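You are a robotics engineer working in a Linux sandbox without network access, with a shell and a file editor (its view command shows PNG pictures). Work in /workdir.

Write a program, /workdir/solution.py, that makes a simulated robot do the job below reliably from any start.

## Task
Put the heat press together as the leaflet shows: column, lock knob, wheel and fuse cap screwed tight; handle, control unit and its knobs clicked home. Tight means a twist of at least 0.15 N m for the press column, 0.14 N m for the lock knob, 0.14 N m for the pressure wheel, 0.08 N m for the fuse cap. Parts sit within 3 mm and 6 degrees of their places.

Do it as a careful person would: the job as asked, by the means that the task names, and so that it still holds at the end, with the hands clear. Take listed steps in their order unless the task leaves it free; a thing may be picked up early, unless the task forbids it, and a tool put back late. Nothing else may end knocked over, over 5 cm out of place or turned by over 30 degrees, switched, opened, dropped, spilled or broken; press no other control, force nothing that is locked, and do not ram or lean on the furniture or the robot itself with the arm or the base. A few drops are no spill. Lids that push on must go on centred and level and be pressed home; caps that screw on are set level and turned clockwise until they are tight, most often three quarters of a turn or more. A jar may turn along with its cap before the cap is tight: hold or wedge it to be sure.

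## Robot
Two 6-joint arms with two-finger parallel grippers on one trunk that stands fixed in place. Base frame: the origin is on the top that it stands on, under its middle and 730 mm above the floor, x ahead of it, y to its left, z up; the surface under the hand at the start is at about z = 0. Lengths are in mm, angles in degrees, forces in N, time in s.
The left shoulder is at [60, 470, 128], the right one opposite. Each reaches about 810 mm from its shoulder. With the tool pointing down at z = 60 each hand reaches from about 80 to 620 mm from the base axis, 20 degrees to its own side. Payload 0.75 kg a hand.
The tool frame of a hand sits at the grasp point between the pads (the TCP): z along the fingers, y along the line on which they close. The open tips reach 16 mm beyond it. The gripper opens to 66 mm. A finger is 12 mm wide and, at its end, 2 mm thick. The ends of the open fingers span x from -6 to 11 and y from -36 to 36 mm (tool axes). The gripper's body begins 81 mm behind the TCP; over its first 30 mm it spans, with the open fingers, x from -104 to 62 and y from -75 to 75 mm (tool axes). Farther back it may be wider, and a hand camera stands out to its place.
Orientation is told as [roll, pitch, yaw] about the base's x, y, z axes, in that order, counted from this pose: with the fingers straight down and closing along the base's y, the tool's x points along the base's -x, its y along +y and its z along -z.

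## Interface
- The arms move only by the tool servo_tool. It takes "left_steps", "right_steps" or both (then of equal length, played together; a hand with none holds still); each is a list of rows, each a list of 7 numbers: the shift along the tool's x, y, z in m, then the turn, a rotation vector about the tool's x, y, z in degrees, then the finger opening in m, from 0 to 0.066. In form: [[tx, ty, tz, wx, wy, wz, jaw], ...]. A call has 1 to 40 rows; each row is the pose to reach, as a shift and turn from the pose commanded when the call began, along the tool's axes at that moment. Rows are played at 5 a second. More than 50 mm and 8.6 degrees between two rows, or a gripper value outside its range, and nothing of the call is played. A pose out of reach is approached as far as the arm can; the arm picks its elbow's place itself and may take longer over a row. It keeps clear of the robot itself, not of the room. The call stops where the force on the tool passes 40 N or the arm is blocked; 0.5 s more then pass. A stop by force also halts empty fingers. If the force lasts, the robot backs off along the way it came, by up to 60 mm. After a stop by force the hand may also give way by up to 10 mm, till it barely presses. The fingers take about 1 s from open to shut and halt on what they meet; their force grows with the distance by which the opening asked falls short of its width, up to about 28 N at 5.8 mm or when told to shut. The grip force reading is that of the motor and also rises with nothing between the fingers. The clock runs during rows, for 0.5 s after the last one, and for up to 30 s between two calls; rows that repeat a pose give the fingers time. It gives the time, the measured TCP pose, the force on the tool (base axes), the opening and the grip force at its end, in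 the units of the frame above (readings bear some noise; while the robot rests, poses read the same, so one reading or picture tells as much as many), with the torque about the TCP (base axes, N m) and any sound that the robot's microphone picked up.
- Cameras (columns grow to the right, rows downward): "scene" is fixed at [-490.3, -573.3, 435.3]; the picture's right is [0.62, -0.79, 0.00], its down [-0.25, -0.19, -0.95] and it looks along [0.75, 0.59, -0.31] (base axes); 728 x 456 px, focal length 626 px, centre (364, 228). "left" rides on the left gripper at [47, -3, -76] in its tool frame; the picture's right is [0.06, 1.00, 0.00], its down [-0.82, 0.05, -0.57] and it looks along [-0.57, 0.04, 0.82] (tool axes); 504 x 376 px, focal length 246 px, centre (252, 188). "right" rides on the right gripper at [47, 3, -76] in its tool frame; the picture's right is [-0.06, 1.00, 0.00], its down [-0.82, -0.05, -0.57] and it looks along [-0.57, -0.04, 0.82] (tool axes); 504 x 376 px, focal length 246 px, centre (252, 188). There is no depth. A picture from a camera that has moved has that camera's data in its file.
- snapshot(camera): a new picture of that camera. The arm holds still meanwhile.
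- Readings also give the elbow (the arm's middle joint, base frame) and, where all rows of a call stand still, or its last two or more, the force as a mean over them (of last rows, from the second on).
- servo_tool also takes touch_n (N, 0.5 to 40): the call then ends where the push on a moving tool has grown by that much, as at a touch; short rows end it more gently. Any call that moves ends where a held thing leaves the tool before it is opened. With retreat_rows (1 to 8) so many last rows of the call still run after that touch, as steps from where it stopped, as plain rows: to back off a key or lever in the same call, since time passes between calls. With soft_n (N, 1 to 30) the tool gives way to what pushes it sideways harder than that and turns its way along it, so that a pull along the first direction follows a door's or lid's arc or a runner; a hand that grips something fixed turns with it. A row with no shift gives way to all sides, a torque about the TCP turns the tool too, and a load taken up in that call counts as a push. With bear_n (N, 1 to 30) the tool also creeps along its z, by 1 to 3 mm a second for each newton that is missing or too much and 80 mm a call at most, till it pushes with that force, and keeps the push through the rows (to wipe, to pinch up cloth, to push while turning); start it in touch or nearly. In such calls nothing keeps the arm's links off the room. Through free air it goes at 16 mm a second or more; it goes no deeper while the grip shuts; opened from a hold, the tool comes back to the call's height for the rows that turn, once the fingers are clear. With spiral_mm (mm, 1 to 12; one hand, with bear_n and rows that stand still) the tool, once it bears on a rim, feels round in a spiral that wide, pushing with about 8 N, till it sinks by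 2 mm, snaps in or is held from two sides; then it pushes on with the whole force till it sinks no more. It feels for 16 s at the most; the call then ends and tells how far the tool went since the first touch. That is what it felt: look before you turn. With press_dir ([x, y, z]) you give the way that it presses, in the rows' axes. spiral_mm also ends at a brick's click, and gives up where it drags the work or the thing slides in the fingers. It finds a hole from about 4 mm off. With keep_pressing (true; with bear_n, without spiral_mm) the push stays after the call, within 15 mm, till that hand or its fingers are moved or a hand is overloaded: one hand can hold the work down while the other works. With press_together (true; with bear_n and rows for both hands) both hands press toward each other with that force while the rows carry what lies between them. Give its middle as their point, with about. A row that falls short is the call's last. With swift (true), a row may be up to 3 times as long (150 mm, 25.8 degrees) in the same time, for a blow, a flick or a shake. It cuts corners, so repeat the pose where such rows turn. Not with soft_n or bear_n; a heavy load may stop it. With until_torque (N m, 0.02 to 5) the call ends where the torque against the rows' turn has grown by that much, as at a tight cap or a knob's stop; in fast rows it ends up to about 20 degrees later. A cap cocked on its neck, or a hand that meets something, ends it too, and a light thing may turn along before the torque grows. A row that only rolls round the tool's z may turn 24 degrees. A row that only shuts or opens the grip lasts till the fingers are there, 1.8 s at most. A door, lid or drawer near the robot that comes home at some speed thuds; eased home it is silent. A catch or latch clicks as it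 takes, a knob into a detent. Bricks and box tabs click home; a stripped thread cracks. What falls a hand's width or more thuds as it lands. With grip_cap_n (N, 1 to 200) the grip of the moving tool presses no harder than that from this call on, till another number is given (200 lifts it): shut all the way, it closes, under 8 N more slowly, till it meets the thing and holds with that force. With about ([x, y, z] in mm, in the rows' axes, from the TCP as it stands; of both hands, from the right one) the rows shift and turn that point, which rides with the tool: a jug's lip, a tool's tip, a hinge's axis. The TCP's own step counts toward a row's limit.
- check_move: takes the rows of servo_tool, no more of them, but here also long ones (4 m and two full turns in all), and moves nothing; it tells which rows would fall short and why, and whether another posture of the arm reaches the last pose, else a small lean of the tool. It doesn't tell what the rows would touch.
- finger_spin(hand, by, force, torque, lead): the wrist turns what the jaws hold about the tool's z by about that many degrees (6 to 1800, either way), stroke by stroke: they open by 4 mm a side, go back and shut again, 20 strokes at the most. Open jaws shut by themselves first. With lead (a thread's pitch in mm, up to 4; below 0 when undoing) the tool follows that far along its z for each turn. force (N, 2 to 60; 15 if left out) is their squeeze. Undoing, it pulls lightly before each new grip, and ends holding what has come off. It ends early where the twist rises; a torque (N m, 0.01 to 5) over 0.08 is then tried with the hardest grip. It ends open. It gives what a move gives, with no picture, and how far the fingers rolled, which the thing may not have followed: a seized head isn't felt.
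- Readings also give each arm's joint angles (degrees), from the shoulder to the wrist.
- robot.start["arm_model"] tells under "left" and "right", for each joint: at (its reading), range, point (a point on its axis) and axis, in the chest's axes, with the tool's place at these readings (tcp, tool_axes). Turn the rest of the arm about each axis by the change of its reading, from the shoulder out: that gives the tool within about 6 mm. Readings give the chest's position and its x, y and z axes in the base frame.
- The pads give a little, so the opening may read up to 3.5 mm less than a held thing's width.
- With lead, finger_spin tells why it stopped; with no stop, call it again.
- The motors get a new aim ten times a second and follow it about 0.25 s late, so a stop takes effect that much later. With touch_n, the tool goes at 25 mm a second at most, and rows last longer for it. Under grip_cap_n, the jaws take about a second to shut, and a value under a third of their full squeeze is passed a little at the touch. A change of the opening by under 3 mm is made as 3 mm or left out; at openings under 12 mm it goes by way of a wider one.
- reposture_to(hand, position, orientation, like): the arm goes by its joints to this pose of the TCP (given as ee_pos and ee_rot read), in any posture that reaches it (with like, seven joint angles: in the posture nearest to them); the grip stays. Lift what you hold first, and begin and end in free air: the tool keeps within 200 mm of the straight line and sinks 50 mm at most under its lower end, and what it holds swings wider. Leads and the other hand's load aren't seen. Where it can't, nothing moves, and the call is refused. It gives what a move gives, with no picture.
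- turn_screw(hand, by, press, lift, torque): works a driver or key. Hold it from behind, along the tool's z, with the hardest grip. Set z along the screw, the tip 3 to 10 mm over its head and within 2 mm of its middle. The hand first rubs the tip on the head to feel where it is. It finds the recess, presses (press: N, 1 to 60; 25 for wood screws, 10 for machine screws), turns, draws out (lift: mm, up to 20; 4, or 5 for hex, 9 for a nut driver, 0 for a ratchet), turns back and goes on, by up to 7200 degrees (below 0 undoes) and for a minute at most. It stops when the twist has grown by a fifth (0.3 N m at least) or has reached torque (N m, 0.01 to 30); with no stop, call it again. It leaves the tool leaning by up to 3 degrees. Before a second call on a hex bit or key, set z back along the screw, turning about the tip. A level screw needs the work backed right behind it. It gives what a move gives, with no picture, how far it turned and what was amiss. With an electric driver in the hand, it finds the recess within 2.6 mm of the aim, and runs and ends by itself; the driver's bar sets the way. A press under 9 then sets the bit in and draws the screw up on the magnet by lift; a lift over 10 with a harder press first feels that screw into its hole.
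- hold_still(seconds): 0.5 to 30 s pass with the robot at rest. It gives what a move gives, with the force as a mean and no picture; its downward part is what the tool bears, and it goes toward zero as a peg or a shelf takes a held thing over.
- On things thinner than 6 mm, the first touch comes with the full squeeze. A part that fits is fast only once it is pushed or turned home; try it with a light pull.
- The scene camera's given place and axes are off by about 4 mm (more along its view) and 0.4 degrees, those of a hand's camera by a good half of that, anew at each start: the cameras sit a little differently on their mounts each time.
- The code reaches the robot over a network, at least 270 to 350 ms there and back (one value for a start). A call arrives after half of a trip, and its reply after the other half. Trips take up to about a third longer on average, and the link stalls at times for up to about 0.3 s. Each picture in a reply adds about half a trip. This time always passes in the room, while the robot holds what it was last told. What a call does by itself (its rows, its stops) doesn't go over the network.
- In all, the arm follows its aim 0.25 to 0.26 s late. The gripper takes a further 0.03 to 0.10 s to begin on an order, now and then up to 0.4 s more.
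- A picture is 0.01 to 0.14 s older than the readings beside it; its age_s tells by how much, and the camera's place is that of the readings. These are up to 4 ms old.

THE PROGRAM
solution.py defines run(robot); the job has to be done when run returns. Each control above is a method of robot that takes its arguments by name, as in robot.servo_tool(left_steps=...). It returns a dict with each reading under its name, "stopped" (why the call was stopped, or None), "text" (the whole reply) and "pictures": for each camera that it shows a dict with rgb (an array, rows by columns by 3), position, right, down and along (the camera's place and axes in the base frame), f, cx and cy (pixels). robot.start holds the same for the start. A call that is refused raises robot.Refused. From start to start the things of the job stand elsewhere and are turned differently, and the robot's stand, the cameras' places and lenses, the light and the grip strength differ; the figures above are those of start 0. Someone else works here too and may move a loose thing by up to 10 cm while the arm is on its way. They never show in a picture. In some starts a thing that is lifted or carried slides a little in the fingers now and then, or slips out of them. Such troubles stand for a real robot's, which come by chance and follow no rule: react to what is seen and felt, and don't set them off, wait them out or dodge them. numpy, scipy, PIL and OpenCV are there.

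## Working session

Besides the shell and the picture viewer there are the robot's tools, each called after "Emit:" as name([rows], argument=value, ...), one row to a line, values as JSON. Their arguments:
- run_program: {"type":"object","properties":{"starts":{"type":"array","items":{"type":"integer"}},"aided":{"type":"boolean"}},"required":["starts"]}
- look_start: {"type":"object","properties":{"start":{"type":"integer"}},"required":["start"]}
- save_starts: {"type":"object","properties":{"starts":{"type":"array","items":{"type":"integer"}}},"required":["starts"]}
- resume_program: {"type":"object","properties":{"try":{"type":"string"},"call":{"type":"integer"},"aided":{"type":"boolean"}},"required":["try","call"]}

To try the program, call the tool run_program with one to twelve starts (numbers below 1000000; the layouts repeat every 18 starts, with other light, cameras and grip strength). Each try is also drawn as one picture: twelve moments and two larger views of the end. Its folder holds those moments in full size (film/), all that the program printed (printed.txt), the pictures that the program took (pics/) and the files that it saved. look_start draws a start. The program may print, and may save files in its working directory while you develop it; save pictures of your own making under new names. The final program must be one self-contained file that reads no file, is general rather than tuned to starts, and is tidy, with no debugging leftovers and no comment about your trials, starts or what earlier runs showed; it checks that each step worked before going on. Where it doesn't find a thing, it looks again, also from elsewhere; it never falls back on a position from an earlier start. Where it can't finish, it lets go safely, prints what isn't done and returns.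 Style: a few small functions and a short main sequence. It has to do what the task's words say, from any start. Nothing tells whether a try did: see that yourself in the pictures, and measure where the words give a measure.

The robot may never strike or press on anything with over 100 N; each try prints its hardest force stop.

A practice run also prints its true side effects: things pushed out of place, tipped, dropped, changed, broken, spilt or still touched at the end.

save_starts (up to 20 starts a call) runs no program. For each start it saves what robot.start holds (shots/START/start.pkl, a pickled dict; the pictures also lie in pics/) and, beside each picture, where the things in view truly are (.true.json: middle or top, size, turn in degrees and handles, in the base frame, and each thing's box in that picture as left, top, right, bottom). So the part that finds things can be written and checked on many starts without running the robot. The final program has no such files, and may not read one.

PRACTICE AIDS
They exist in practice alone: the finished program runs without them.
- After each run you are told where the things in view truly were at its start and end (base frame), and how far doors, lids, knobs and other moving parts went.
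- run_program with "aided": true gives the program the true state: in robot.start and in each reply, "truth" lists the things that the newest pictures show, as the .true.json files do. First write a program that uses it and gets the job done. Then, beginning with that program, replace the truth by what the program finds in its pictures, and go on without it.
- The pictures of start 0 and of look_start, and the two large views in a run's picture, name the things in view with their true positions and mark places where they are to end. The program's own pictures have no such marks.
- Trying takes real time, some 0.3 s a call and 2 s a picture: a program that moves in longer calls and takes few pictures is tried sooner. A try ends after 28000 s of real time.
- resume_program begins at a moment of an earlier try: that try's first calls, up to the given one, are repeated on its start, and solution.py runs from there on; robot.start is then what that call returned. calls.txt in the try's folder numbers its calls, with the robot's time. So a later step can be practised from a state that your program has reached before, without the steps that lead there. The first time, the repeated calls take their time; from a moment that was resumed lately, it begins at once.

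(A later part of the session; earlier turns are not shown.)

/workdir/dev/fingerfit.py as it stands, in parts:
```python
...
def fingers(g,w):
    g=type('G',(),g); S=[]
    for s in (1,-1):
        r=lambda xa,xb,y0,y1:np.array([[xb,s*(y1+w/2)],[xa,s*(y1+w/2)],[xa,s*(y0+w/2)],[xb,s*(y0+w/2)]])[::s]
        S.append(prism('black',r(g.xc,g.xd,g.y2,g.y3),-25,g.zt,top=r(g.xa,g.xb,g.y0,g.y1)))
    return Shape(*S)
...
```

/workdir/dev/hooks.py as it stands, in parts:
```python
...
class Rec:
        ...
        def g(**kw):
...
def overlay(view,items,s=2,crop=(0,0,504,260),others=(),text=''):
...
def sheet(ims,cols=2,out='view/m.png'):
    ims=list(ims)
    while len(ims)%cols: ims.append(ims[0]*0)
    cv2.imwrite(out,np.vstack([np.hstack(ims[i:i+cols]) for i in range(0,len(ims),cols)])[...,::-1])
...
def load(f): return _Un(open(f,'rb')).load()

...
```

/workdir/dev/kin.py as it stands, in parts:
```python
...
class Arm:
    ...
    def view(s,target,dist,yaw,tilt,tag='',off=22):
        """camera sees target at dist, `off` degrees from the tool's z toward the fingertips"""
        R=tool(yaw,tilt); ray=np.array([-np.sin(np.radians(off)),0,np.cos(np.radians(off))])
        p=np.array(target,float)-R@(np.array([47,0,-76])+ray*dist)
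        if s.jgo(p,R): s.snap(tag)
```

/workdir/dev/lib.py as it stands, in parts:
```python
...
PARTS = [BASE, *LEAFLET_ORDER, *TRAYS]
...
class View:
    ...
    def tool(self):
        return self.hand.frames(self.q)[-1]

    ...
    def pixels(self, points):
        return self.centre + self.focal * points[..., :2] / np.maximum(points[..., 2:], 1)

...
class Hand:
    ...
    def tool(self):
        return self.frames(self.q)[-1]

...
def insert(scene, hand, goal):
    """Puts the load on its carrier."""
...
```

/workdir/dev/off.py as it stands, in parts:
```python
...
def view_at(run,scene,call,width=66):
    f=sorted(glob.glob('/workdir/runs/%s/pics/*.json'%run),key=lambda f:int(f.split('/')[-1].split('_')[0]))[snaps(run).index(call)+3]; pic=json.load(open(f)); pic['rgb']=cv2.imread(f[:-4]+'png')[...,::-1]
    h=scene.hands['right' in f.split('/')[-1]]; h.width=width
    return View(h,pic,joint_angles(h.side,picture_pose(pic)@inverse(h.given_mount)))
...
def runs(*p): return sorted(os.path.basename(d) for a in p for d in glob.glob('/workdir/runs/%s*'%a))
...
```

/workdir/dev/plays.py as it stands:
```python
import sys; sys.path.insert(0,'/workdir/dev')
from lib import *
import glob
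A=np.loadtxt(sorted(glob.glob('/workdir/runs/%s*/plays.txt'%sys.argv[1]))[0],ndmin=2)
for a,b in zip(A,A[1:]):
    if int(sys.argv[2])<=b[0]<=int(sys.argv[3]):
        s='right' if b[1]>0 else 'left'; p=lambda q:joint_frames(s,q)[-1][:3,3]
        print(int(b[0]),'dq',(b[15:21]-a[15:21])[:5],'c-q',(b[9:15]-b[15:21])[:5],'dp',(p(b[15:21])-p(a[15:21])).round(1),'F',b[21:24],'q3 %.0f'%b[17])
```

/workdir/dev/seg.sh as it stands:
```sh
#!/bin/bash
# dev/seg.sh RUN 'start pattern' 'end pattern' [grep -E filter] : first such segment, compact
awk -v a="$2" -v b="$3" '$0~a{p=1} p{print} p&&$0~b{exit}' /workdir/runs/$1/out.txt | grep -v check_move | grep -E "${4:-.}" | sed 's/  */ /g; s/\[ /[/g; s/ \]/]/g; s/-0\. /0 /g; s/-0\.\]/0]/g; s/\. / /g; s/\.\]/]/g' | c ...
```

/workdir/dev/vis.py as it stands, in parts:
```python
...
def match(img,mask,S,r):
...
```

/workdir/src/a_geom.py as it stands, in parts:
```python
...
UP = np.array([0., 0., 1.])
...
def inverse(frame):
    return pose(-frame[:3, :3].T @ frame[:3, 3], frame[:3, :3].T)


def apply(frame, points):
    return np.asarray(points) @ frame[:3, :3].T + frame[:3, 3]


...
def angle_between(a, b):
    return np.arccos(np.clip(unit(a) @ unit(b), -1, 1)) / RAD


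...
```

```bash
cd /workdir && grep -E "locate (time|heat|fuse cap)" runs/036_start44/out.txt | cut -c1-140 | head -12; grep -E "see (time knob|heat knob|fuse cap)" runs/036_start44/out.txt | awk '$1<60' | cut -c1-140;  dev/seg.sh 036_start44 '##### fuse right' 'peck' . 140;  dev/seg.sh 036_start44 '##### heat' 'CHECKPOINT heat' . 140 | grep -A100 "##### heat knob" | head -3; dev/seg.sh 036_start44 '##### heat knob' 'CHECKPOINT heat' 'knob|peck|grasp|width' 130 | head -40;  dev/seg.sh 036_start44 '##### fuse cap' 'TROUBLE' 'cap|peck|grasp|width' 130
```

```text
 49 locate heater head: 0.80 s1.05 q0.76 (402 442) U90 | 0.11 s0.36 q0.32 (454 438) L-0 | 0.07 s0.41 q0.17 (270 266) L-14
 49 locate time knob: 0.93 s1.44 q0.64 (344 -258) U0 | 0.33 s0.76 q0.43 (344 -258) L30 | 0.31 s0.76 q0.41 (344 -258) L-150
 49 locate heat knob: 0.72 s1.12 q0.64 (282 -90) U0 | 0.32 s0.64 q0.50 (284 -90) L-90 | 0.30 s0.64 q0.47 (284 -90) L90
 49 locate fuse cap: 0.72 s1.21 q0.59 (294 -284) U0 | 0.28 s0.70 q0.39 (294 -282) L105 | 0.26 s0.70 q0.38 (294 -282) L-75
 358 locate heater head: 1.18 s1.44 q0.82 (400 442) U90 | 0.27 s0.35 q0.77 (401 441) U90 | 0.15 s0.50 q0.30 (420 442) L2
 1017 locate time knob: 0.10 s0.25 q0.42 (334 -208) L75 | 0.10 s0.25 q0.41 (334 -208) L-105 | 0.08 s0.33 q0.24 (336 -210) U0
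 1044 locate time knob: 0.49 s0.77 q0.64 (334 -202) L-120 | 0.48 s0.77 q0.62 (334 -202) L60 | 0.35 s1.28 q0.27 (334 -202) U0
 1048 locate time knob: 0.56 s0.87 q0.64 (334 -202) L60 | 0.54 s0.87 q0.62 (334 -202) L-120 | 0.43 s1.30 q0.33 (334 -202) U0
 1216 locate time knob: 0.58 s0.84 q0.69 (334 -202) L60 | 0.57 s0.84 q0.68 (334 -202) L-120 | 0.40 s1.30 q0.31 (334 -200) U0
 1365 locate time knob: 0.60 s0.85 q0.71 (334 -200) L-120 | 0.59 s0.85 q0.70 (334 -200) L60 | 0.37 s1.27 q0.29 (332 -200) U0
 1401 locate heat knob: 0.13 s0.34 q0.38 (256 -134) L0 | 0.12 s0.34 q0.37 (256 -134) L180 | 0.08 s0.35 q0.24 (254 -132) U0
 1426 locate heat knob: 0.69 s1.39 q0.50 (254 -134) U0 | 0.56 s0.87 q0.64 (254 -134) L180 | 0.51 s0.87 q0.58 (254 -134) L0
 49 see time knob q0.95 n20 d[-1.2  1.7 -2.2  0.   0.   0.1] err [ 1.6 -0.2  0.3] tilt 0/0.0
 49 see time knob q0.96 n23 d[-0.  -0.6 -1.5 -0.  -0.  -0. ] err [ 1.5 -0.4  0.4] tilt 0/0.0
 49 see time knob q0.92 n11 d[ 2.5  1.1 -6.8  0.  -0.   0.1] err [ 1.5 -0.4  0.3] tilt 0/0.0
 49 see heat knob q0.86 n13 d[ 1.8  0.5 -4.5 -1.8  0.2  0.1] err [ 1.6 -1.5 -1. ] tilt 0/1.8
 49 see heat knob q0.89 n8 d[-0.   1.4 -0.5 -0.6 -0.3 -0.1] err [ 1.6 -1.5 -1. ] tilt 0/1.8
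 49 see heat knob q0.89 n8 d[ 0.3  1.3 -0.6 -0.6 -0.3 -0.1] err [ 1.6 -1.5 -1. ] tilt 0/1.8
 49 see fuse cap q0.95 n18 d[ 1.   1.6 -7.   0.  -0.  -0.1]
 49 see fuse cap q0.93 n13 d[ 2.9 -8.4 -6.1 -0.   0.  -0. ]
 49 see fuse cap q0.92 n11 d[-0.  -0.2 -0.5  0.   0.   0. ]
##### fuse right cost 16 lean 10 True
 938 see fuse q0.81 n58 d[0 0.1 -0.9 0 0 -0.2] err [1.4 -3.3 0.2] tilt 0/0.0
 settle 1.0 0.5
 944 see fuse q0.77 n77 d[0.5 0.3 -0.6 0 0 -0.1] err [1.4 -3.3 0.3] tilt 0/0.0
 at grasp [-0.15 0.9 -0.25 -0.1 0.26 -0.2]
 width 4.7
 947 load fuse q0.63 n18 d[0.3 0.2 0 0.1 -0.6 0] err [1.6 -2.3 0.3] tilt 1/0.5
 949 load fuse q0.60 n19 d[-0.4 -0.1 0 -0.1 0.8 0] err [0.8 -2.8 0.1] tilt 1/0.9
 949 see base q0.77 n167 d[0 0.1 -0.2 0 0 -0.2] err [1.5 -2.5 -0.7] tilt 0/0.1
 949 see control unit q0.92 n330 d[-0.1 0.2 -0.1 0.2 -0.2 0] err [0.9 -3.2 0] tilt 0/0.2
 settle 0.8 0.9 0.3
 dipped to 0.2/-0.5 [0.24 -0.16 0.16]
 peck 0 stuck at 0.1 [0.26 -0.12 24.57] [8.9 13.1 4.7]
##### heat knob right cost 97 lean 40 True
 1433 see heat knob q0.98 n58 d[0.9 -0.1 -0.3 -0.5 0 0] err [1.2 -2.8 0] tilt 89/90.0
 1439 see heat knob q0.98 n64 d[0.1 -0.1 -0.5 0 0 0] err [1.2 -2.8 0] tilt 89/90.0
 at grasp [0.12 -1.26 -0.44 0.45 0.51 0.32]
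 width 20.1
 1442 load heat knob q0.95 n37 d[-0.3 0.1 0.1 0 0.6 0] err [1.1 -3.9 0.6] tilt 89/89.5
 1444 load heat knob q0.81 n31 d[-0.1 0 0 0 0.1 0] err [1.2 -3.6 1.7] tilt 178/0.3
 peck 0 stuck at 10.7 [-0.49 0.94 11.65] [-3.8 -12.8 9.3]
 1460 load heat knob q0.93 n29 d[0 0 0 0 0.1 0] err [1.4 -2 1.2] tilt 178/0.9
 peck 1 stuck at 10.6 [-0.85 0.54 11.56] [-3.2 -1.6 12.6]
 1476 load heat knob q0.93 n27 d[0 -0.1 0 0 0.4 0] err [1.2 -3.1 0.5] tilt 179/0.9
 peck 2 stuck at 10.2 [-0.7 1.48 11.16] [-3.4 -0.9 15]
 1489 load heat knob q0.96 n26 d[0 0 0 0 0 0] err [1.1 -2.3 0.8] tilt 179/1.4
 peck 3 stuck at 10.3 [-0.53 -1.02 11.3] [-4.7 -5.5 12.3]
 1505 load heat knob q0.79 n38 d[-0.1 0 0 0 0.5 0] err [1.4 -3.1 0.6] tilt 179/1.0
 peck 4 stuck at 10.3 [-1.61 0.95 11.26] [-2.6 -1.1 11.8]
 1519 load heat knob q0.89 n17 d[0 0 0 0 -0.1 0] err [1 -3 0.2] tilt 177/1.1
 peck 5 stuck at 10.1 [0.64 1.6 11.1] [-3.5 -5.4 12]
 1534 load heat knob q0.84 n30 d[0 0.1 0 0 -0.1 0] err [1.4 -3.5 0.1] tilt 178/0.7
 peck 6 stuck at 10.0 [-0.91 -0.54 11.02] [-3.7 -7.2 10.3]
 1548 load heat knob q0.89 n17 d[0 -0.1 0 0 -0.1 0] err [1.3 -2.7 0.2] tilt 178/1.2
 peck 7 stuck at 10.2 [-0.46 1.77 11.14] [-3.6 -11.2 11.1]
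 1563 load heat knob q0.83 n28 d[0 0 0 0 0 0] err [1.3 -2.5 0.7] tilt 179/0.2
 peck 8 stuck at 10.0 [1.19 -0.06 10.93] [-5.8 -16 9.8]
!!!!! TROUBLE 1571 the heat knob does not go into its place
 1574 load heat knob q0.92 n37 d[0.1 -0.1 0 -0.1 -0.4 0] err [1.9 -2.9 0.8] tilt 89/90.2
 1586 locate heat knob: 0.72 s0.94 q0.77 (254 -136) L-15 | 0.72 s0.94 q0.76 (254 -136) L165 | 0.40 s1.27 q0.32 (252 -136) U0
 1586 see heat knob q0.98 n40 d[1.5 -0.2 -1.9 -3.5 0 0] err [1.5 -3.2 0.1] tilt 87/90.0
 1586 see heat knob q0.84 n43 d[0 -0.3 0 -1.1 0 0] err [1.4 -3.2 0] tilt 87/90.0
##### heat knob right cost 94 lean 40 True
 1588 see heat knob q0.98 n60 d[0.5 -0.1 -0.8 -0.1 0 0] err [1.4 -3.2 0] tilt 87/90.0
 1593 see heat knob q0.72 n67 d[0.3 0.3 -1.5 0 0 0] err [1.4 -3.2 -0.1] tilt 87/90.0
 at grasp [-1.46 0.32 -0.24 -0.23 0.41 -0.04]
 width 20.1
 1596 load heat knob q0.05 n40 d[-0.3 -0.2 0.1 0 0.7 0] err [-0.5 -2.6 1.7] tilt 86/88.9
 1598 load heat knob q0.13 n38 d[-0.7 0.3 0.1 0 1.7 0] err [0.6 -2.6 -1.7] tilt 3/1.2
 peck 0 stuck at -1.1 [0.41 0.53 -0.14] [3.4 17.8 1.3]
 1613 see heat knob q0.96 n22 d[0.7 0.1 -0.4 -0.1 0.2 0] err [1.5 -1.9 -1.7] tilt 0/1.2
 1616 see heat knob q0.85 n39 d[-0.6 0.5 0.2 0.2 0.2 0] err [1.7 -2.2 -0.7] tilt 0/1.0
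 seated? True [-0.18 -0.01 -0.57 0.65 0.73 0] heat knob [295.0, 3.0, 68.0] yaw -178.0 tilt 0 z [60.0, 76.0] TRUE miss [-0.2 -0.8 0
##### fuse cap right cost 24 lean 10 True
 1623 see fuse cap q0.87 n51 d[-1.1 2 -0.4 0 -0.1 -0.4]
 1630 see fuse cap q0.77 n65 d[-0.2 0.3 0.4 0 0 -0.6]
 at grasp [-1.1 0.49 0.09 -0.36 0.3 -0.99]
 width 19.5
 1633 load fuse cap q0.97 n37 d[-0.7 0.1 -0.2 0 1.7 0]
 1635 load fuse cap q0.68 n37 d[-0.1 0 -0.1 0 0 0]
 peck 0 stuck at 4.7 [0.86 1.54 6.73] [-7.8 -11.3 6.7]
 1649 load fuse cap q0.66 n37 d[0 0 0 0 -0.1 0]
 peck 1 stuck at 4.7 [0.54 0.4 6.66] [-6.4 -11.3 8.6]
 1660 load fuse cap q0.53 n37 d[0 0 0 0 0 0]
 peck 2 stuck at 4.5 [0.41 1.07 6.47] [-6.1 -9.6 9.1]
 1669 load fuse cap q0.55 n37 d[0 0 0 0 0 0]
 peck 3 stuck at 4.3 [1.69 -0.39 6.35] [-8.9 -13.3 8]
 1680 load fuse cap q0.68 n37 d[0.1 0 0 0 -0.2 0]
 peck 4 stuck at 4.3 [-0.58 0.87 6.33] [-2.9 -4.1 12]
 1694 load fuse cap q0.63 n37 d[0 0 0 0 0 0]
 peck 5 stuck at 4.0 [1.9 1.35 5.96] [-6.9 -9.4 9.1]
 1703 load fuse cap q0.63 n37 d[0 0 0 0 0.2 0]
 peck 6 stuck at 4.1 [-0.27 -1.02 6.06] [-5.4 -10.7 10.4]
 1718 load fuse cap q0.66 n37 d[0 0 0 0 0.1 0]
 peck 7 stuck at 4.1 [-0.3 2.1 6.12] [-5.9 -7.7 10.8]
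 1728 load fuse cap q0.74 n37 d[0 0 0 0 0.1 0]
 peck 8 stuck at 4.2 [2.37 0.5 6.16] [-3.1 -5.7 12.9]
!!!!! TROUBLE 1741 the fuse cap does not go into its place
```

```bash
cd /workdir && cat > dev/moved.py <<'E'
# dev/moved.py RUN name.. : true pose changes of things over the run
import sys; sys.path.insert(0,'/workdir/dev')
from off import *
run=sys.argv[1]; last={}
for n in sorted(int(f[:-4]) for f in os.listdir('runs/%s/ck'%run)):
    tr=load('runs/%s/ck/%d.pkl'%(run,n))[1]
    for k,t in tr.items():
        if any(a in k for a in sys.argv[2:]):
            v=np.r_[t['centre'],t['tilt']]
            if k not in last or np.abs(v-last[k][0]).max()>2.5: print(n,k,t['centre'],'yaw',t['yaw'],'tilt',t['tilt']); last[k]=(v,n)
E
python3 dev/moved.py 036_start44 'time' 'heat knob' 'cap' 'control tray' 'grip' | head -24; dev/seg.sh 036_start44 '##### handle grip' 'peck' . 140; grep -n -B6 "travel risk 422" runs/036_start44/out.txt | grep -v check_move | cut -c1-150
```

```text
4 handle grip [216.0, -100.0, 18.0] yaw 102.0 tilt 88
4 heat knob [281.0, -86.0, 13.0] yaw -137.0 tilt 0
4 time knob [342.0, -257.0, 13.0] yaw 121.0 tilt 0
605 handle grip [223.0, -95.0, 32.0] yaw 18.0 tilt 87
605 heat knob [283.0, -83.0, 25.0] yaw -137.0 tilt 3
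605 time knob [342.0, -255.0, 22.0] yaw 120.0 tilt 3
607 handle grip [227.0, -82.0, 18.0] yaw 13.0 tilt 86
607 heat knob [252.0, -132.0, 16.0] yaw -101.0 tilt 89
607 time knob [333.0, -199.0, 16.0] yaw -27.0 tilt 89
868 handle grip [226.0, -82.0, 45.0] yaw 14.0 tilt 86
870 handle grip [363.0, 116.0, 262.0] yaw -129.0 tilt 2
891 handle grip [362.0, 116.0, 220.0] yaw -129.0 tilt 0
1058 time knob [331.0, -199.0, 46.0] yaw -28.0 tilt 89
1060 time knob [331.0, -1.0, 93.0] yaw 29.0 tilt 177
1076 time knob [333.0, 0.0, 86.0] yaw 30.0 tilt 176
1089 time knob [333.0, -1.0, 83.0] yaw 30.0 tilt 177
1136 time knob [332.0, 0.0, 86.0] yaw 31.0 tilt 176
1151 time knob [334.0, 1.0, 83.0] yaw 31.0 tilt 178
1169 time knob [333.0, 0.0, 87.0] yaw 31.0 tilt 178
1185 time knob [332.0, 3.0, 88.0] yaw 31.0 tilt 178
1203 time knob [332.0, -196.0, 40.0] yaw -28.0 tilt 88
1213 time knob [333.0, -198.0, 16.0] yaw -27.0 tilt 87
1226 time knob [333.0, -198.0, 45.0] yaw -28.0 tilt 88
1228 time knob [331.0, 0.0, 95.0] yaw 29.0 tilt 176
##### handle grip right cost 490 lean 60 True
 860 see handle grip q0.92 n84 d[0.8 -0.2 -0.5 0 -0.3 0] err [1.6 -1.4 -0.8] tilt 86/86.4
 settle 1.5 0.2
 866 see handle grip q0.94 n125 d[0 0 -0.8 0 -0.3 0.1] err [1.6 -1.4 -0.8] tilt 86/86.1
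 at grasp [-0.35 -1.44 -0.26 0.52 0.15 1.02]
 width 23.6
 869 load handle grip q0.82 n82 d[0.3 0.3 -0.3 0.3 -1 0.1] err [1.6 -1.6 -0.7] tilt 86/84.7
 871 load handle grip q0.86 n80 d[0 0 0 0.2 -0.1 0.1] err [0.7 -1.2 0.8] tilt 2/0.1
 871 see base q0.00 n0 d[0 0 0 0 0 0] err [1.7 -1.1 -0.7] tilt 0/0.1
 871 see press arm q0.00 n0 d[0 0 0 0 0 0] err [1.2 -1.3 0.5] tilt 0/0.2
 871 see handle rod q0.96 n22 d[0.1 0.3 -0.5 -0.1 0 0] err [0.8 -0.9 0.1] tilt 0/0.1
 settle 0.7 0.5 1.0 1.5 0.3
 dipped to 10.3/13.0 [0.89 0.67 10.27]
 peck 0 stuck at -0.7 [0.31 0.02 0.3] [0.6 1.5 6.8]
119- 55 see press column q0.76 n116 d[ 0.2 -0.6 -1.3  0.1 -0.2  0. ] err [ 1.4 -0.9 -1.8] tilt 0/0.1
120- 60 see press column q0.80 n192 d[-0.4  0.2  1.4 -0.1 -0.2  0.1] err [ 1.4 -0.9 -1.8] tilt 0/0.2
121-   at grasp [-0.48  0.22  0.56  0.21  0.3  -0.2 ]
122-   width 23.2
123-   SLID 0.4777777777777778 0.6388888888888888
124- 63 load press column q0.64 n71 d[  0.5  -0.  -29.4  -0.1  -0.2   0. ] err [  0.2  -1.6 -31.5] tilt 0/0.5
125:   travel risk 422.695 0.0
```

```bash
cd /workdir && dev/seg.sh 036_start44 'locate lock.*' 'ZZZ' . 140 | grep -A22 -m1 -E "^ 5[0-9][0-9] locate lock"; ls runs/036_start44/o | grep -E "^0(59|60)"; python3 dev/mont.py $(ls runs/036_start44/o/0{59,60}*knob.jpg | tail -4) -c 2;  dev/seg.sh 036_start44 'SLID' 'strokes' . 140
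```

```text
 592 locate lock knob: 0.47 s0.82 q0.57 (212 -150) U0 | 0.16 s0.35 q0.45 (211 -151) U1 | 0.12 s0.52 q0.23 (216 -152) L154
 592 see lock knob q0.84 n49 d[-0.6 0 -5.3 3 1 0.1] err [1.7 -0.5 -3.7] tilt 0/3.2
 592 see lock knob q0.44 n56 d[-0.2 1.1 0.8 1.8 0.2 -0.1] err [1.7 -0.5 -3.7] tilt 0/3.2
##### lock knob left cost 63 lean 30 True
 595 see lock knob q0.79 n60 d[-0.8 -1.3 1 -5.1 -0.7 -0.2] err [1.3 -1 -3.1] tilt 0/2.2
 settle 1.2 0.9 0.9 0.4
 603 see lock knob q0.61 n58 d[0.2 1.4 2.5 -1.1 -0.3 0.7] err [1.4 -0.6 -1.7] tilt 0/3.2
 at grasp [1.9 -0.67 2.92 0.8 1.55 0.11]
 width 34.7
 606 load lock knob q0.41 n72 d[0.1 1.9 0 0.1 -0.6 -0.1] err [0.1 -0.5 -0.6] tilt 1/2.2
 608 load lock knob q0.07 n57 d[0 -0.3 0 0 0 0] err [0.7 -2.8 4.3] tilt 18/0.8
 608 see base q0.61 n106 d[0.3 0 0.3 0 0 0] err [1.4 -0.3 -0.8] tilt 0/0.1
 608 see press arm q0.81 n101 d[-0.4 0 -0.3 0 0.1 0] err [1.4 0.3 0.5] tilt 0/0.2
 settle 0.5 0.3
 dipped to -0.8/1.5 [2.12 -2.56 -0.79]
 peck 0 stuck at -0.7 [1.9 -2.36 6.76] [14 -14.8 4.5]
 619 see base q0.75 n151 d[-0.1 0.2 -0.2 0 0 0.1] err [1.5 -0.2 -0.8] tilt 0/0.1
 619 see press arm q0.85 n77 d[0 -0.4 -0.1 0 0 0] err [1.5 0.2 0.5] tilt 0/0.2
 619 see lock knob q0.85 n60 d[-1.5 0.3 -2 0.2 0 0] err [2.2 -1.7 -2.7] tilt 0/1.1
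 621 see base q0.59 n31 d[0.1 0 0.2 0 0 0] err [1.6 -0.7 -0.7] tilt 0/0.1
 621 see press arm q0.83 n87 d[0 0.1 -0.1 0 0 -0.1] err [1.6 -0.1 0.5] tilt 0/0.2
 621 see lock knob q0.68 n58 d[-0.7 -0.1 2 0.1 -0.2 0] err [1.8 -1.3 -1.4] tilt 0/1.3
 seated? True [1.16 -0.49 6.04 -0.77 -1.04 0] lock knob [417.0, 110.0, 170.0] yaw -66.0 tilt 0 z [158.0, 181.0] TRUE miss [0.7 0.6 7]
0592_see_knob.jpg
0595_see_knob.jpg
0603_see_knob.jpg
0606_load_knob.jpg
0608_load_knob.jpg
0608_see_arm.jpg
0608_see_base.jpg
 SLID 0.4777777777777778 0.6388888888888888
 63 load press column q0.64 n71 d[0.5 0 -29.4 -0.1 -0.2 0] err [0.2 -1.6 -31.5] tilt 0/0.5
 travel risk 422.695 0.0
 65 load press column q0.35 n79 d[5.7 1.7 -0.1 0.6 -2.5 0] err [3.1 -1.9 -31.8] tilt 0/2.2
 65 see base q0.82 n286 d[0.3 -0.5 -0.6 0.2 0.2 0] err [1.7 -0.6 -0.7] tilt 0/0.1
 settle 0.9 1.2 0.3
 dipped to -7.1/-3.0 [-0.87 0.92 -7.15]
 peck 0 stuck at -8.3 [-0.43 0.25 -0.31] [16.6 -16.5 1.4]
 77 see base q0.81 n265 d[0.2 0.1 -0.2 0.2 0.1 0.1] err [1.7 -0.8 -0.7] tilt 0/0.1
 77 see press column q0.52 n80 d[-0.6 0 5.3 0.1 0.3 0] err [1.7 -1.9 -7.6] tilt 0/0.9
 79 see base q0.85 n129 d[-0.3 0.4 -0.3 0.1 0 -0.1] err [1.8 -0.7 -0.7] tilt 0/0.1
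 79 see press column q0.52 n80 d[-0.2 -1.6 11.1 -0.2 -0.7 0] err [1.4 -1.3 -4.8] tilt 0/0.3
 seated? True [-0.09 -0.14 3.17 -0.23 0.23 0] press column [417.0, 110.0, 107.0] yaw -107.0 tilt 0 z [41.0, 174.0] TRUE miss [0.2 1 8.1]
 strokes left 0.0 329
```

View /workdir/view/m.png

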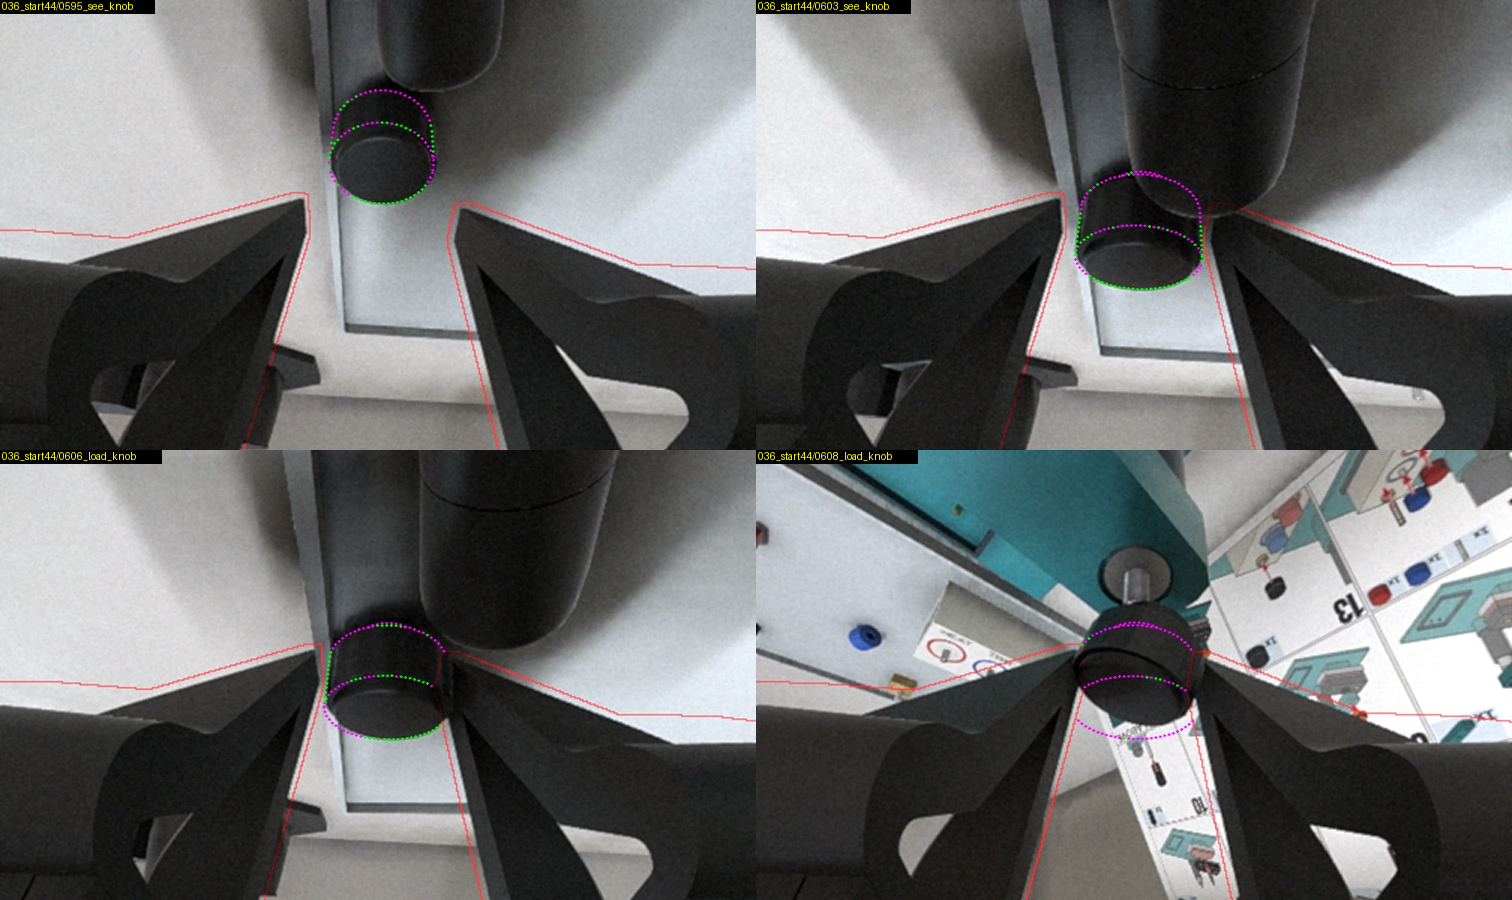

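```bash
cd /workdir
cat > dev/widths.py <<'E'
import sys,re,glob,collections
W=collections.defaultdict(list); S=[]; Q=collections.defaultdict(list); K=collections.defaultdict(list)
for d in sorted(sum((glob.glob('/workdir/runs/%s*'%a) for a in sys.argv[1:]),[])):
    cur=None; sl=0
    for l in open(d+'/out.txt'):
        if m:=re.match(r'##### (.*) (left|right) cost',l): cur=m[1]
        elif l.startswith('   width'): W[cur].append(float(l.split()[1]))
        elif 'head miss' in l: cur='pressure wheel'
        elif 'SLID' in l: sl=l.split()[1][:4]
        elif m:=re.match(r'   peck \d+ stuck at (\S+)',l): K[cur].append(float(m[1]))
        elif m:=re.match(r' (\d+) load (.*) q(\S+) n\d+ d\[(.*?)\]( err \[(.*?)\])?',l):
            Q[m[2]].append(float(m[3]))
            if sl: S.append('%s %s %s %s>%s d%s e%s'%(d[-11:],m[1],m[2][-6:],sl,m[3],m[4].split()[2],m[6] and m[6].split()[2])); sl=0
import numpy as np
for k,v in W.items(): v=sorted(v); print('%-15s'%k,len(v),v[:2],np.median(v),v[-3:],' q',np.percentile(Q[k] or [0],[5,25,50]).round(2))
for k in ('press column','pressure wheel','lock knob','fuse cap'): print(k,*sorted(K[k]))
print(*S,sep=' | ')
E
python3 dev/widths.py 032 033 034 035 036; grep -h -B1 "left the tool" runs/03*/out.txt | cut -c1-110; grep -c "not between" runs/03*/out.txt | grep -v ":0"
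```

```text
 330 load heater head q0.72 n272 d[ 0.   0.9  0.   0.9  0.  -0.1] err [-8.8  1.3  0.3] tilt 1/0.8
   [331 servo_tool t=769.0] stopped in row 6 (left hand): the held thing left the tool; the commanded pose is 
--
!!!!! TROUBLE 961 the handle rod does not go into its place
   [962 servo_tool t=2188.5] stopped in row 8 (right hand): the held thing left the tool; the commanded pose i
--
!!!!! TROUBLE 1064 the control unit does not go into its place
   [1066 servo_tool t=2459.1] heard: thud / stopped in row 20 (left hand): the held thing left the tool; the c
--
   push [  3.75   4.   -28.  ] [-4.8 11.5 25.3] [-3.11 -7.49  1.16]
   [1012 servo_tool t=2158.0] stopped in row 4 (right hand): the held thing left the tool; the commanded pose 
runs/032_start32/out.txt:1Traceback (most recent call last):
  File "/workdir/dev/widths.py", line 5, in <module>
    for l in open(d+'/out.txt'):
             ~~~~^^^^^^^^^^^^^^
FileNotFoundError: [Errno 2] No such file or directory: '/workdir/runs/035_start18/out.txt'
```

```bash
cd /workdir; python3 dev/widths.py 032 033 034 036
```

```text
press column    22 [23.0, 23.1] 23.2 [23.3, 23.4, 23.4]  q [0.4  0.46 0.58]
spacer tube     21 [33.0, 33.0] 33.7 [33.8, 33.9, 34.0]  q [0.05 0.6  0.78]
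lower platen    27 [55.6, 55.7] 55.9 [55.9, 55.9, 55.9]  q [0.58 0.75 0.85]
silicone pad    20 [47.5, 47.5] 47.6 [48.0, 48.0, 48.0]  q [0. 0. 0.]
heater head     15 [11.5, 11.5] 11.6 [11.6, 11.6, 11.7]  q [0.66 0.78 0.82]
coil spring     14 [22.7, 22.8] 23.1 [23.2, 23.2, 23.2]  q [0.49 0.61 0.62]
press arm       22 [39.4, 39.5] 39.7 [39.8, 39.8, 40.0]  q [0.8  0.89 0.94]
pressure wheel  28 [43.4, 43.5] 44.2 [44.8, 44.9, 44.9]  q [0.03 0.76 0.88]
lock knob       15 [30.0, 30.2] 30.9 [34.7, 35.0, 35.1]  q [0.11 0.23 0.31]
handle rod      11 [8.4, 8.5] 8.7 [8.8, 8.8, 8.9]  q [0.46 0.56 0.76]
handle grip     11 [23.0, 23.0] 23.4 [23.5, 23.6, 25.0]  q [0.45 0.52 0.58]
control unit    30 [55.4, 55.4] 55.4 [55.6, 55.7, 55.7]  q [0.79 0.85 0.87]
fuse            17 [4.7, 4.7] 4.9 [4.9, 4.9, 5.0]  q [0.   0.55 0.67]
time knob       16 [19.5, 20.0] 20.55 [20.9, 20.9, 21.0]  q [0.33 0.77 0.88]
heat knob       16 [19.9, 19.9] 20.2 [20.8, 24.3, 24.8]  q [0.04 0.11 0.78]
fuse cap        27 [18.6, 18.9] 19.4 [19.7, 19.8, 19.9]  q [0.44 0.56 0.66]
press column -8.3 -2.6 -1.9 -1.4 -1.4 -1.3 -1.3 -1.3 -1.2 -1.0 -1.0 -0.9 -0.8 -0.7 -0.7 -0.4 -0.3 -0.1 0.6 0.7 1.2 1.8 2.4
pressure wheel -4.8 -4.0 -4.0 -2.0 -0.8 -0.8 -0.4 -0.4 -0.0 0.3 0.5 1.2 5.0 5.1 6.4 9.9
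lock knob -2.6 -2.0 -1.7 -1.3 -1.3 -1.2 -1.2 -0.7 -0.6 -0.3 0.4 1.3 2.2 5.4 5.9 6.0 6.0 6.1 6.1 6.1 6.2 6.2 6.3 6.9 6.9 7.5 7.6 7.8 7.9
fuse cap -2.1 -0.7 -0.6 -0.5 -0.2 -0.2 0.2 0.2 0.3 0.3 0.5 2.3 4.0 4.1 4.1 4.2 4.2 4.3 4.3 4.3 4.4 4.4 4.4 4.4 4.4 4.4 4.4 4.5 4.5 4.5 4.5 4.5 4.5 4.5 4.5 4.5 4.5 4.5 4.5 4.6 4.6 4.6 4.6 4.6 4.6 4.6 4.6 4.6 4.6 4.6 4.7 4.7 4.7 4.7 4.7 4.7 4.8 7.4 7.4 7.4 7.4 7.7 7.8 7.8 8.0 8.0 8.0 8.0 8.0 8.0 8.0 8.0 8.1 8.2 8.3 8.6 8.6 8.6 8.6 8.7 8.8 8.9 9.5 9.7 9.8 9.9 10.0 10.0 10.0 10.0 10.0 10.0 10.0 10.1 10.2 10.4 11.0 11.8 11.9 11.9 12.0 12.0 12.0 12.0 12.0 12.0 12.0 12.0 12.2 12.4 12.5 12.6 12.8 12.9 14.0 14.0 14.0 14.0 16.0 16.0 16.0 16.0 18.0 18.0 18.0 18.0 20.0 20.0 20.0 20.0 21.3 21.5 21.5 21.6 21.9 22.0 22.0 24.0
032_start19 168 r tube 0.53>0.79 d1. e1.1 | 032_start19 237 platen 0.78>0.94 d-4.9 e-4.6 | 032_start20 63 column 0.5>0.73 d1.6 e-1. | 032_start32 234 platen 0.74>0.95 d-2.4 e-2.1 | 032_start32 236 platen 0.58>0.99 d2.8 e1.2 | 032_start35 64 column 0.62>0.77 d2.4 e0.6 | 032_start35 231 platen 0.76>0.96 d-2.6 e-1.9 | 032_start35 233 platen 0.63>0.88 d4.7 e1.9 | 032_start35 938 ss arm 0.12>0.66 d-2.7 e-2.1 | 032_start35 951 ss arm 0.52>0.71 d1.1 e-1.9 | 032_start35 1065 ss arm 0.21>0.58 d-5.1 e-5.1 | 032_start35 1083 ss arm 0.17>0.84 d4.9 e0.3 | /032_start4 64 column 0.55>0.80 d2.2 e1.2 | /032_start4 262 platen 0.79>0.98 d-2.6 e-1.8 | /032_start4 264 platen 0.55>0.95 d2.9 e0.7 | /032_start4 292 platen 0.35>0.82 d2. e2.5 | /032_start4 318 platen 0.13>0.86 d1.1 e2.3 | /032_start4 332 platen 0.29>0.88 d1.1 e2. | 034_start18 208 platen 0.76>0.97 d-3.3 e-2.9 | 034_start18 376 l unit 0.19>0.92 d-4. e0.3 | 034_start19 214 platen 0.77>0.98 d-3.2 e-2.7 | 034_start23 240 r tube 0.24>0.56 d-17.8 e-19.5 | 034_start23 531 l unit 0.0>0.92 d-3.4 e-0.6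 | 034_start23 751 l unit 0.14>0.85 d-5.2 e-0.3 | 034_start23 977 l unit 0.11>0.88 d-6. e0.7 | 034_start25 358 platen 0.14>0.93 d0.4 e2.2 | 034_start25 408 platen 0.57>0.96 d0.1 e1. | 034_start25 422 platen 0.71>0.93 d0. e0.9 | 034_start25 540 platen 0.73>0.92 d0.4 e0.1 | 034_start25 565 platen 0.33>0.60 d-2.4 e-2.6 | 034_start25 710 platen 0.30>0.89 d-0. e0.2 | 034_start25 726 platen 0.62>0.87 d0.1 e-0.4 | 034_start25 741 platen 0.28>0.75 d0.1 e-0.2 | 034_start25 756 platen 0.37>0.72 d-0.2 e-0.9 | 034_start25 762 platen 0.64>0.80 d-1.4 e-1.7 | 034_start25 803 platen 0.71>0.86 d0.4 e1.1 | 034_start25 823 platen 0.69>0.90 d0.5 e1.4 | 034_start25 866 platen 0.28>0.77 d-0.1 e0.4 | 034_start25 938 platen 0.46>0.93 d-2.4 e0.4 | 034_start26 212 platen 0.75>0.94 d-2. e-2.3 | 034_start26 214 platen 0.60>0.75 d-2. e-4.4 | 034_start26 517 k knob 0.17>0.58 d-2.9 e-1. | 034_start29 1292 se cap 0.13>0.55 d-2.7 e75.1 | 034_start35 1039 l unit 0.10>0.87 d-6.7 e-0.8 | 034_start35 1444 se cap 0.25>0.81 d-2.3 e-0.1 | 036_start36 456  wheel 0.61>0.93 d-2.3 e-2.6 | 036_start36 1169 e knob 0.2>0.54 d-5.2 e-5.7 | 036_start37 268 platen 0.49>0.68 d-2.2 e-0.9 | 036_start37 358 r head 0.55>0.81 d-0.4 e0. | 036_start39 544 se cap 0.13>0.54 d-2.4 eNone | 036_start40 973 l unit 0.17>0.95 d-6.1 e0.2 | 036_start44 63 column 0.47>0.64 d-29.4 e-31.5 | 036_start47 181 r tube 0.41>0.57 d-5.4 e-6.8 | 036_start47 325 platen 0.49>0.68 d0. e1.1 | 036_start47 341 platen 0.40>0.53 d-1.7 e-0.5 | 036_start47 522 platen 0.24>0.84 d0.4 e0.4
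```

```bash
cd /workdir && cat > dev/zoom.py <<'E'
# loads(part, runs) -> cases of in-hand pictures; zoom(view, shape, pose) -> tile
import sys; sys.path.insert(0,'/workdir/dev')
from off import *
def load_cases(part,*pre,first=2):
    for run in runs(*pre):
        k=0; w=part.width
        for l in open('runs/%s/out.txt'%run):
            if l.startswith('   width'): k=0; w=float(l.split()[1])
            elif re.match(r' \d+ load '+part.name+' q',l):
                k+=1
                if k<=first:
                    c=int(l.split()[0]); sc,tr,_=load('runs/%s/ck/%d.pkl'%(run,c-1)); yield run,c,sc,view_at(run,sc,c,w),tr,k
def zoom(view,shape,T,half=55,size=330,text=''):
    C=np.vstack([s.corners for s in shape]); u,v=view.pixels(apply(inverse(view.camera)@T,C)).mean(0)
    u=int(np.clip(u,half,504-half)); v=int(np.clip(v,half,376-half))
    return cv2.resize(overlay(view,[(shape,T)],size/2/half,(u-half,v-half,u+half,v+half),text=text),(size,size))
if __name__=='__main__':
    part=next(p for p in PARTS if p.name==sys.argv[1]); ims=[]
    for run,c,sc,v,tr,k in load_cases(part,*sys.argv[3:]):
        if k==2:
            h=v.hand; ims.append(zoom(v,part.shape,v.tool@h.grasp,int(sys.argv[2]),text='%s %d lean %.0f'%(run,c,angle_between(h.grasp[:3,2],-UP))))
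    sheet(ims[:8],4)
E
python3 dev/zoom.py "lock knob" 60 036
```

```text
(no output)
```

View /workdir/view/m.png

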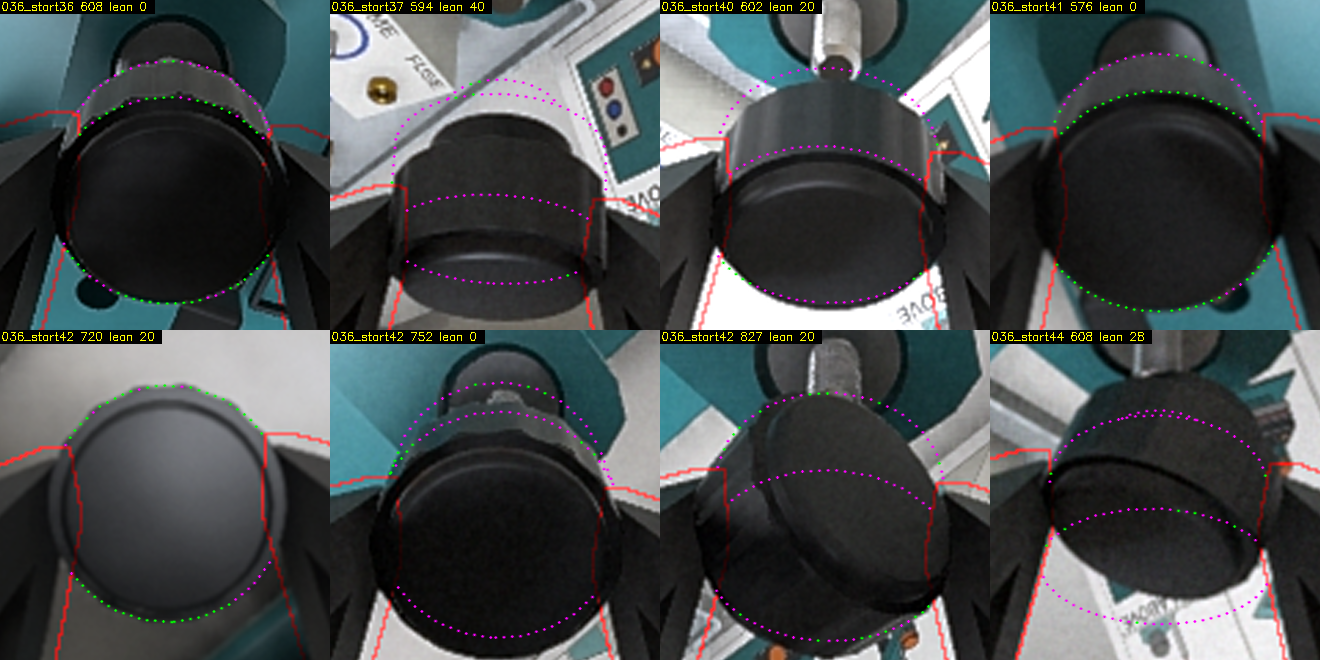

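```bash
cd /workdir && cat > dev/closing.py <<'E'
import sys,re,glob,collections,numpy as np
W=collections.defaultdict(list)
for d in sorted(sum((glob.glob('/workdir/runs/%s*'%a) for a in sys.argv[1:]),[])):
    k=9
    for l in open(d+'/out.txt'):
        if m:=re.match(r'##### (.*) (left|right) cost \d+ lean (\d+)',l): lean=m[3]
        elif 'at grasp' in l: e0=e; k=0; g=np.array(l.split('[')[1].strip(']\n').split(),float)
        elif m:=re.match(r' (\d+) (load|see) (.*) q(\S+) n\d+ d\[(.*?)\] err \[(.*?)\]',l):
            e=np.array(m[6].split(),float); dd=np.array(m[5].split(),float)
            if m[2]=='load' and k==0: k=1; W[m[3]].append((-(e[2]-dd[2]-e0[2]),lean,d[-11:].replace('_start',':').strip('/'),m[1],g[2]))
for k,v in W.items(): print('%-15s'%k,len(v),'median %.1f'%np.median([a[0] for a in v]),*['%.1f(/%s %s %s z%.1f)'%a for a in sorted(v) if abs(a[0])>1.8])
E
python3 dev/closing.py 032 033 034 036; dev/seg.sh 036_start37 '##### lock' 'seated' 'lock|peck|dipp|settle|width|grasp'; awk '$1>=743 && $1<=750' runs/036_start42/calls.txt | cut -c1-150; python3 dev/plays.py 036_start42 743 750
```

```text
press column    22 median 0.3
spacer tube     21 median -0.3
lower platen    27 median -0.7
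heater head     15 median -0.5
coil spring     14 median 0.1
press arm       22 median -0.2
pressure wheel  12 median -0.2 4.3(/40 034:19 499 z1.3) 7.2(/40 036:37 481 z2.1)
lock knob       15 median -0.4 3.9(/0 036:42 750 z-1.2) 4.3(/40 036:37 592 z0.2)
handle rod      11 median -0.6 -22.9(/20 032:32 759 z0.8)
handle grip     11 median -0.1
control unit    30 median -0.3
fuse            17 median 0.1
time knob       16 median -0.2
heat knob       16 median -0.2
fuse cap        20 median -28.0 -30.1(/30 036:47 1689 z0.9) -29.9(/30 034:29 1290 z0.4) -29.3(/0 036:41 1246 z0.9) -29.1(/30 034:29 1144 z0.4) -28.8(/30 034:19 1216 z-4.9) -28.4(/0 034:21 620 z2.6) -28.4(/0 034:25 1353 z0.0) -28.3(/0 034:21 863 z1.8) -28.2(/30 034:29 1005 z0.5) -28.1(/10 036:40 1264 z0.7) -27.8(/0 034:21 734 z1.4) -27.7(/30 034:29 733 z0.3) -27.7(/30 034:29 864 z0.3) -27.4(/0 034:21 494 z-0.3)
##### lock knob left cost 68 lean 40 True
 584 see lock knob q0.67 n74 d[0 0.5 -0.4 -0.1 0 0.9] err [1.9 1.7 -0.9] tilt 0/0.0
 589 see lock knob q0.52 n84 d[0 0.6 1.3 -0.1 0 0] err [1.9 1.8 -0.7] tilt 0/0.1
 at grasp [-0.89 -1.51 0.22 0.15 0.25 0.1]
 width 30.8
 592 load lock knob q0.12 n64 d[0.1 0.2 0 0.1 -0.3 0] err [1.3 2.6 -5] tilt 0/0.3
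 594 load lock knob q0.12 n64 d[0.2 0.2 0 0.1 -0.3 0] err [0.7 3.2 -5.1] tilt 0/0.1
 settle 0.8 1.3 1.4 0.5 0.3
 dipped to 0.5/1.5 [0.16 0.08 0.52]
 peck 0 stuck at 0.4 [0.29 0.18 7.91] [5.7 -6.4 5.7]
 609 see lock knob q0.90 n58 d[0.7 -0.3 -2.1 0 0.1 0] err [1.4 1.3 -0.3] tilt 0/0.5
 611 see lock knob q0.85 n60 d[0.4 0 -1.1 0.1 0 0] err [1.5 1.2 -0.6] tilt 0/0.5
 seated? True [0.22 0.27 6.4 0.42 -0.19 0] lock knob [370.0, 85.0, 170.0] yaw 96.0 tilt 0 z [158.0, 181.0] TRUE miss [-0.3 -0.4 7]
743 1612.8 s servo_tool
744 1614.7 s servo_tool
745 1617.3 s servo_tool
746 1619.3 s servo_tool
747 1619.7 s snapshot
748 1621.7 s servo_tool
749 1624.2 s servo_tool
750 1624.5 s snapshot
743 dq [ 0.18  0.37  2.3  -0.2  -2.69] c-q [ 0.01 -0.45  0.11  0.1  -0.05] dp [ -1.5   1.  -15.3] F [ 0.7 -2.5  4. ] q3 59
744 dq [-0.02  0.04 -0.14 -0.35  0.57] c-q [ 0.02 -1.57 -0.27  0.08 -0.2 ] dp [0.8 1.8 0.3] F [-3.3  9.6 -3.5] q3 59
745 dq [-0.03  0.52  1.64  0.34 -2.54] c-q [-0.23 -0.19 -0.13  0.29 -0.17] dp [ -0.7  -0.6 -13.3] F [ 0.3 -2.   3.5] q3 61
746 dq [-0.01  0.38 -0.13 -0.03  0.15] c-q [ 0.01 -0.32 -0.28  0.03 -0.15] dp [-0.   0.6 -2.9] F [-4.4 10.6  0.5] q3 61
748 dq [-0.02  0.07 -0.94  0.03  0.57] c-q [ 0.06 -1.43  0.2  -0.01 -0.55] dp [ 0.9 -2.2  4.1] F [-1.4  5.4  0. ] q3 60
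749 dq [-0.02 -1.13 -3.18 -0.03  4.6 ] c-q [ 0.01 -3.11 -0.63  0.03  0.23] dp [ 0.3  0.1 27. ] F [ 0.3  0.  -6.6] q3 57
```

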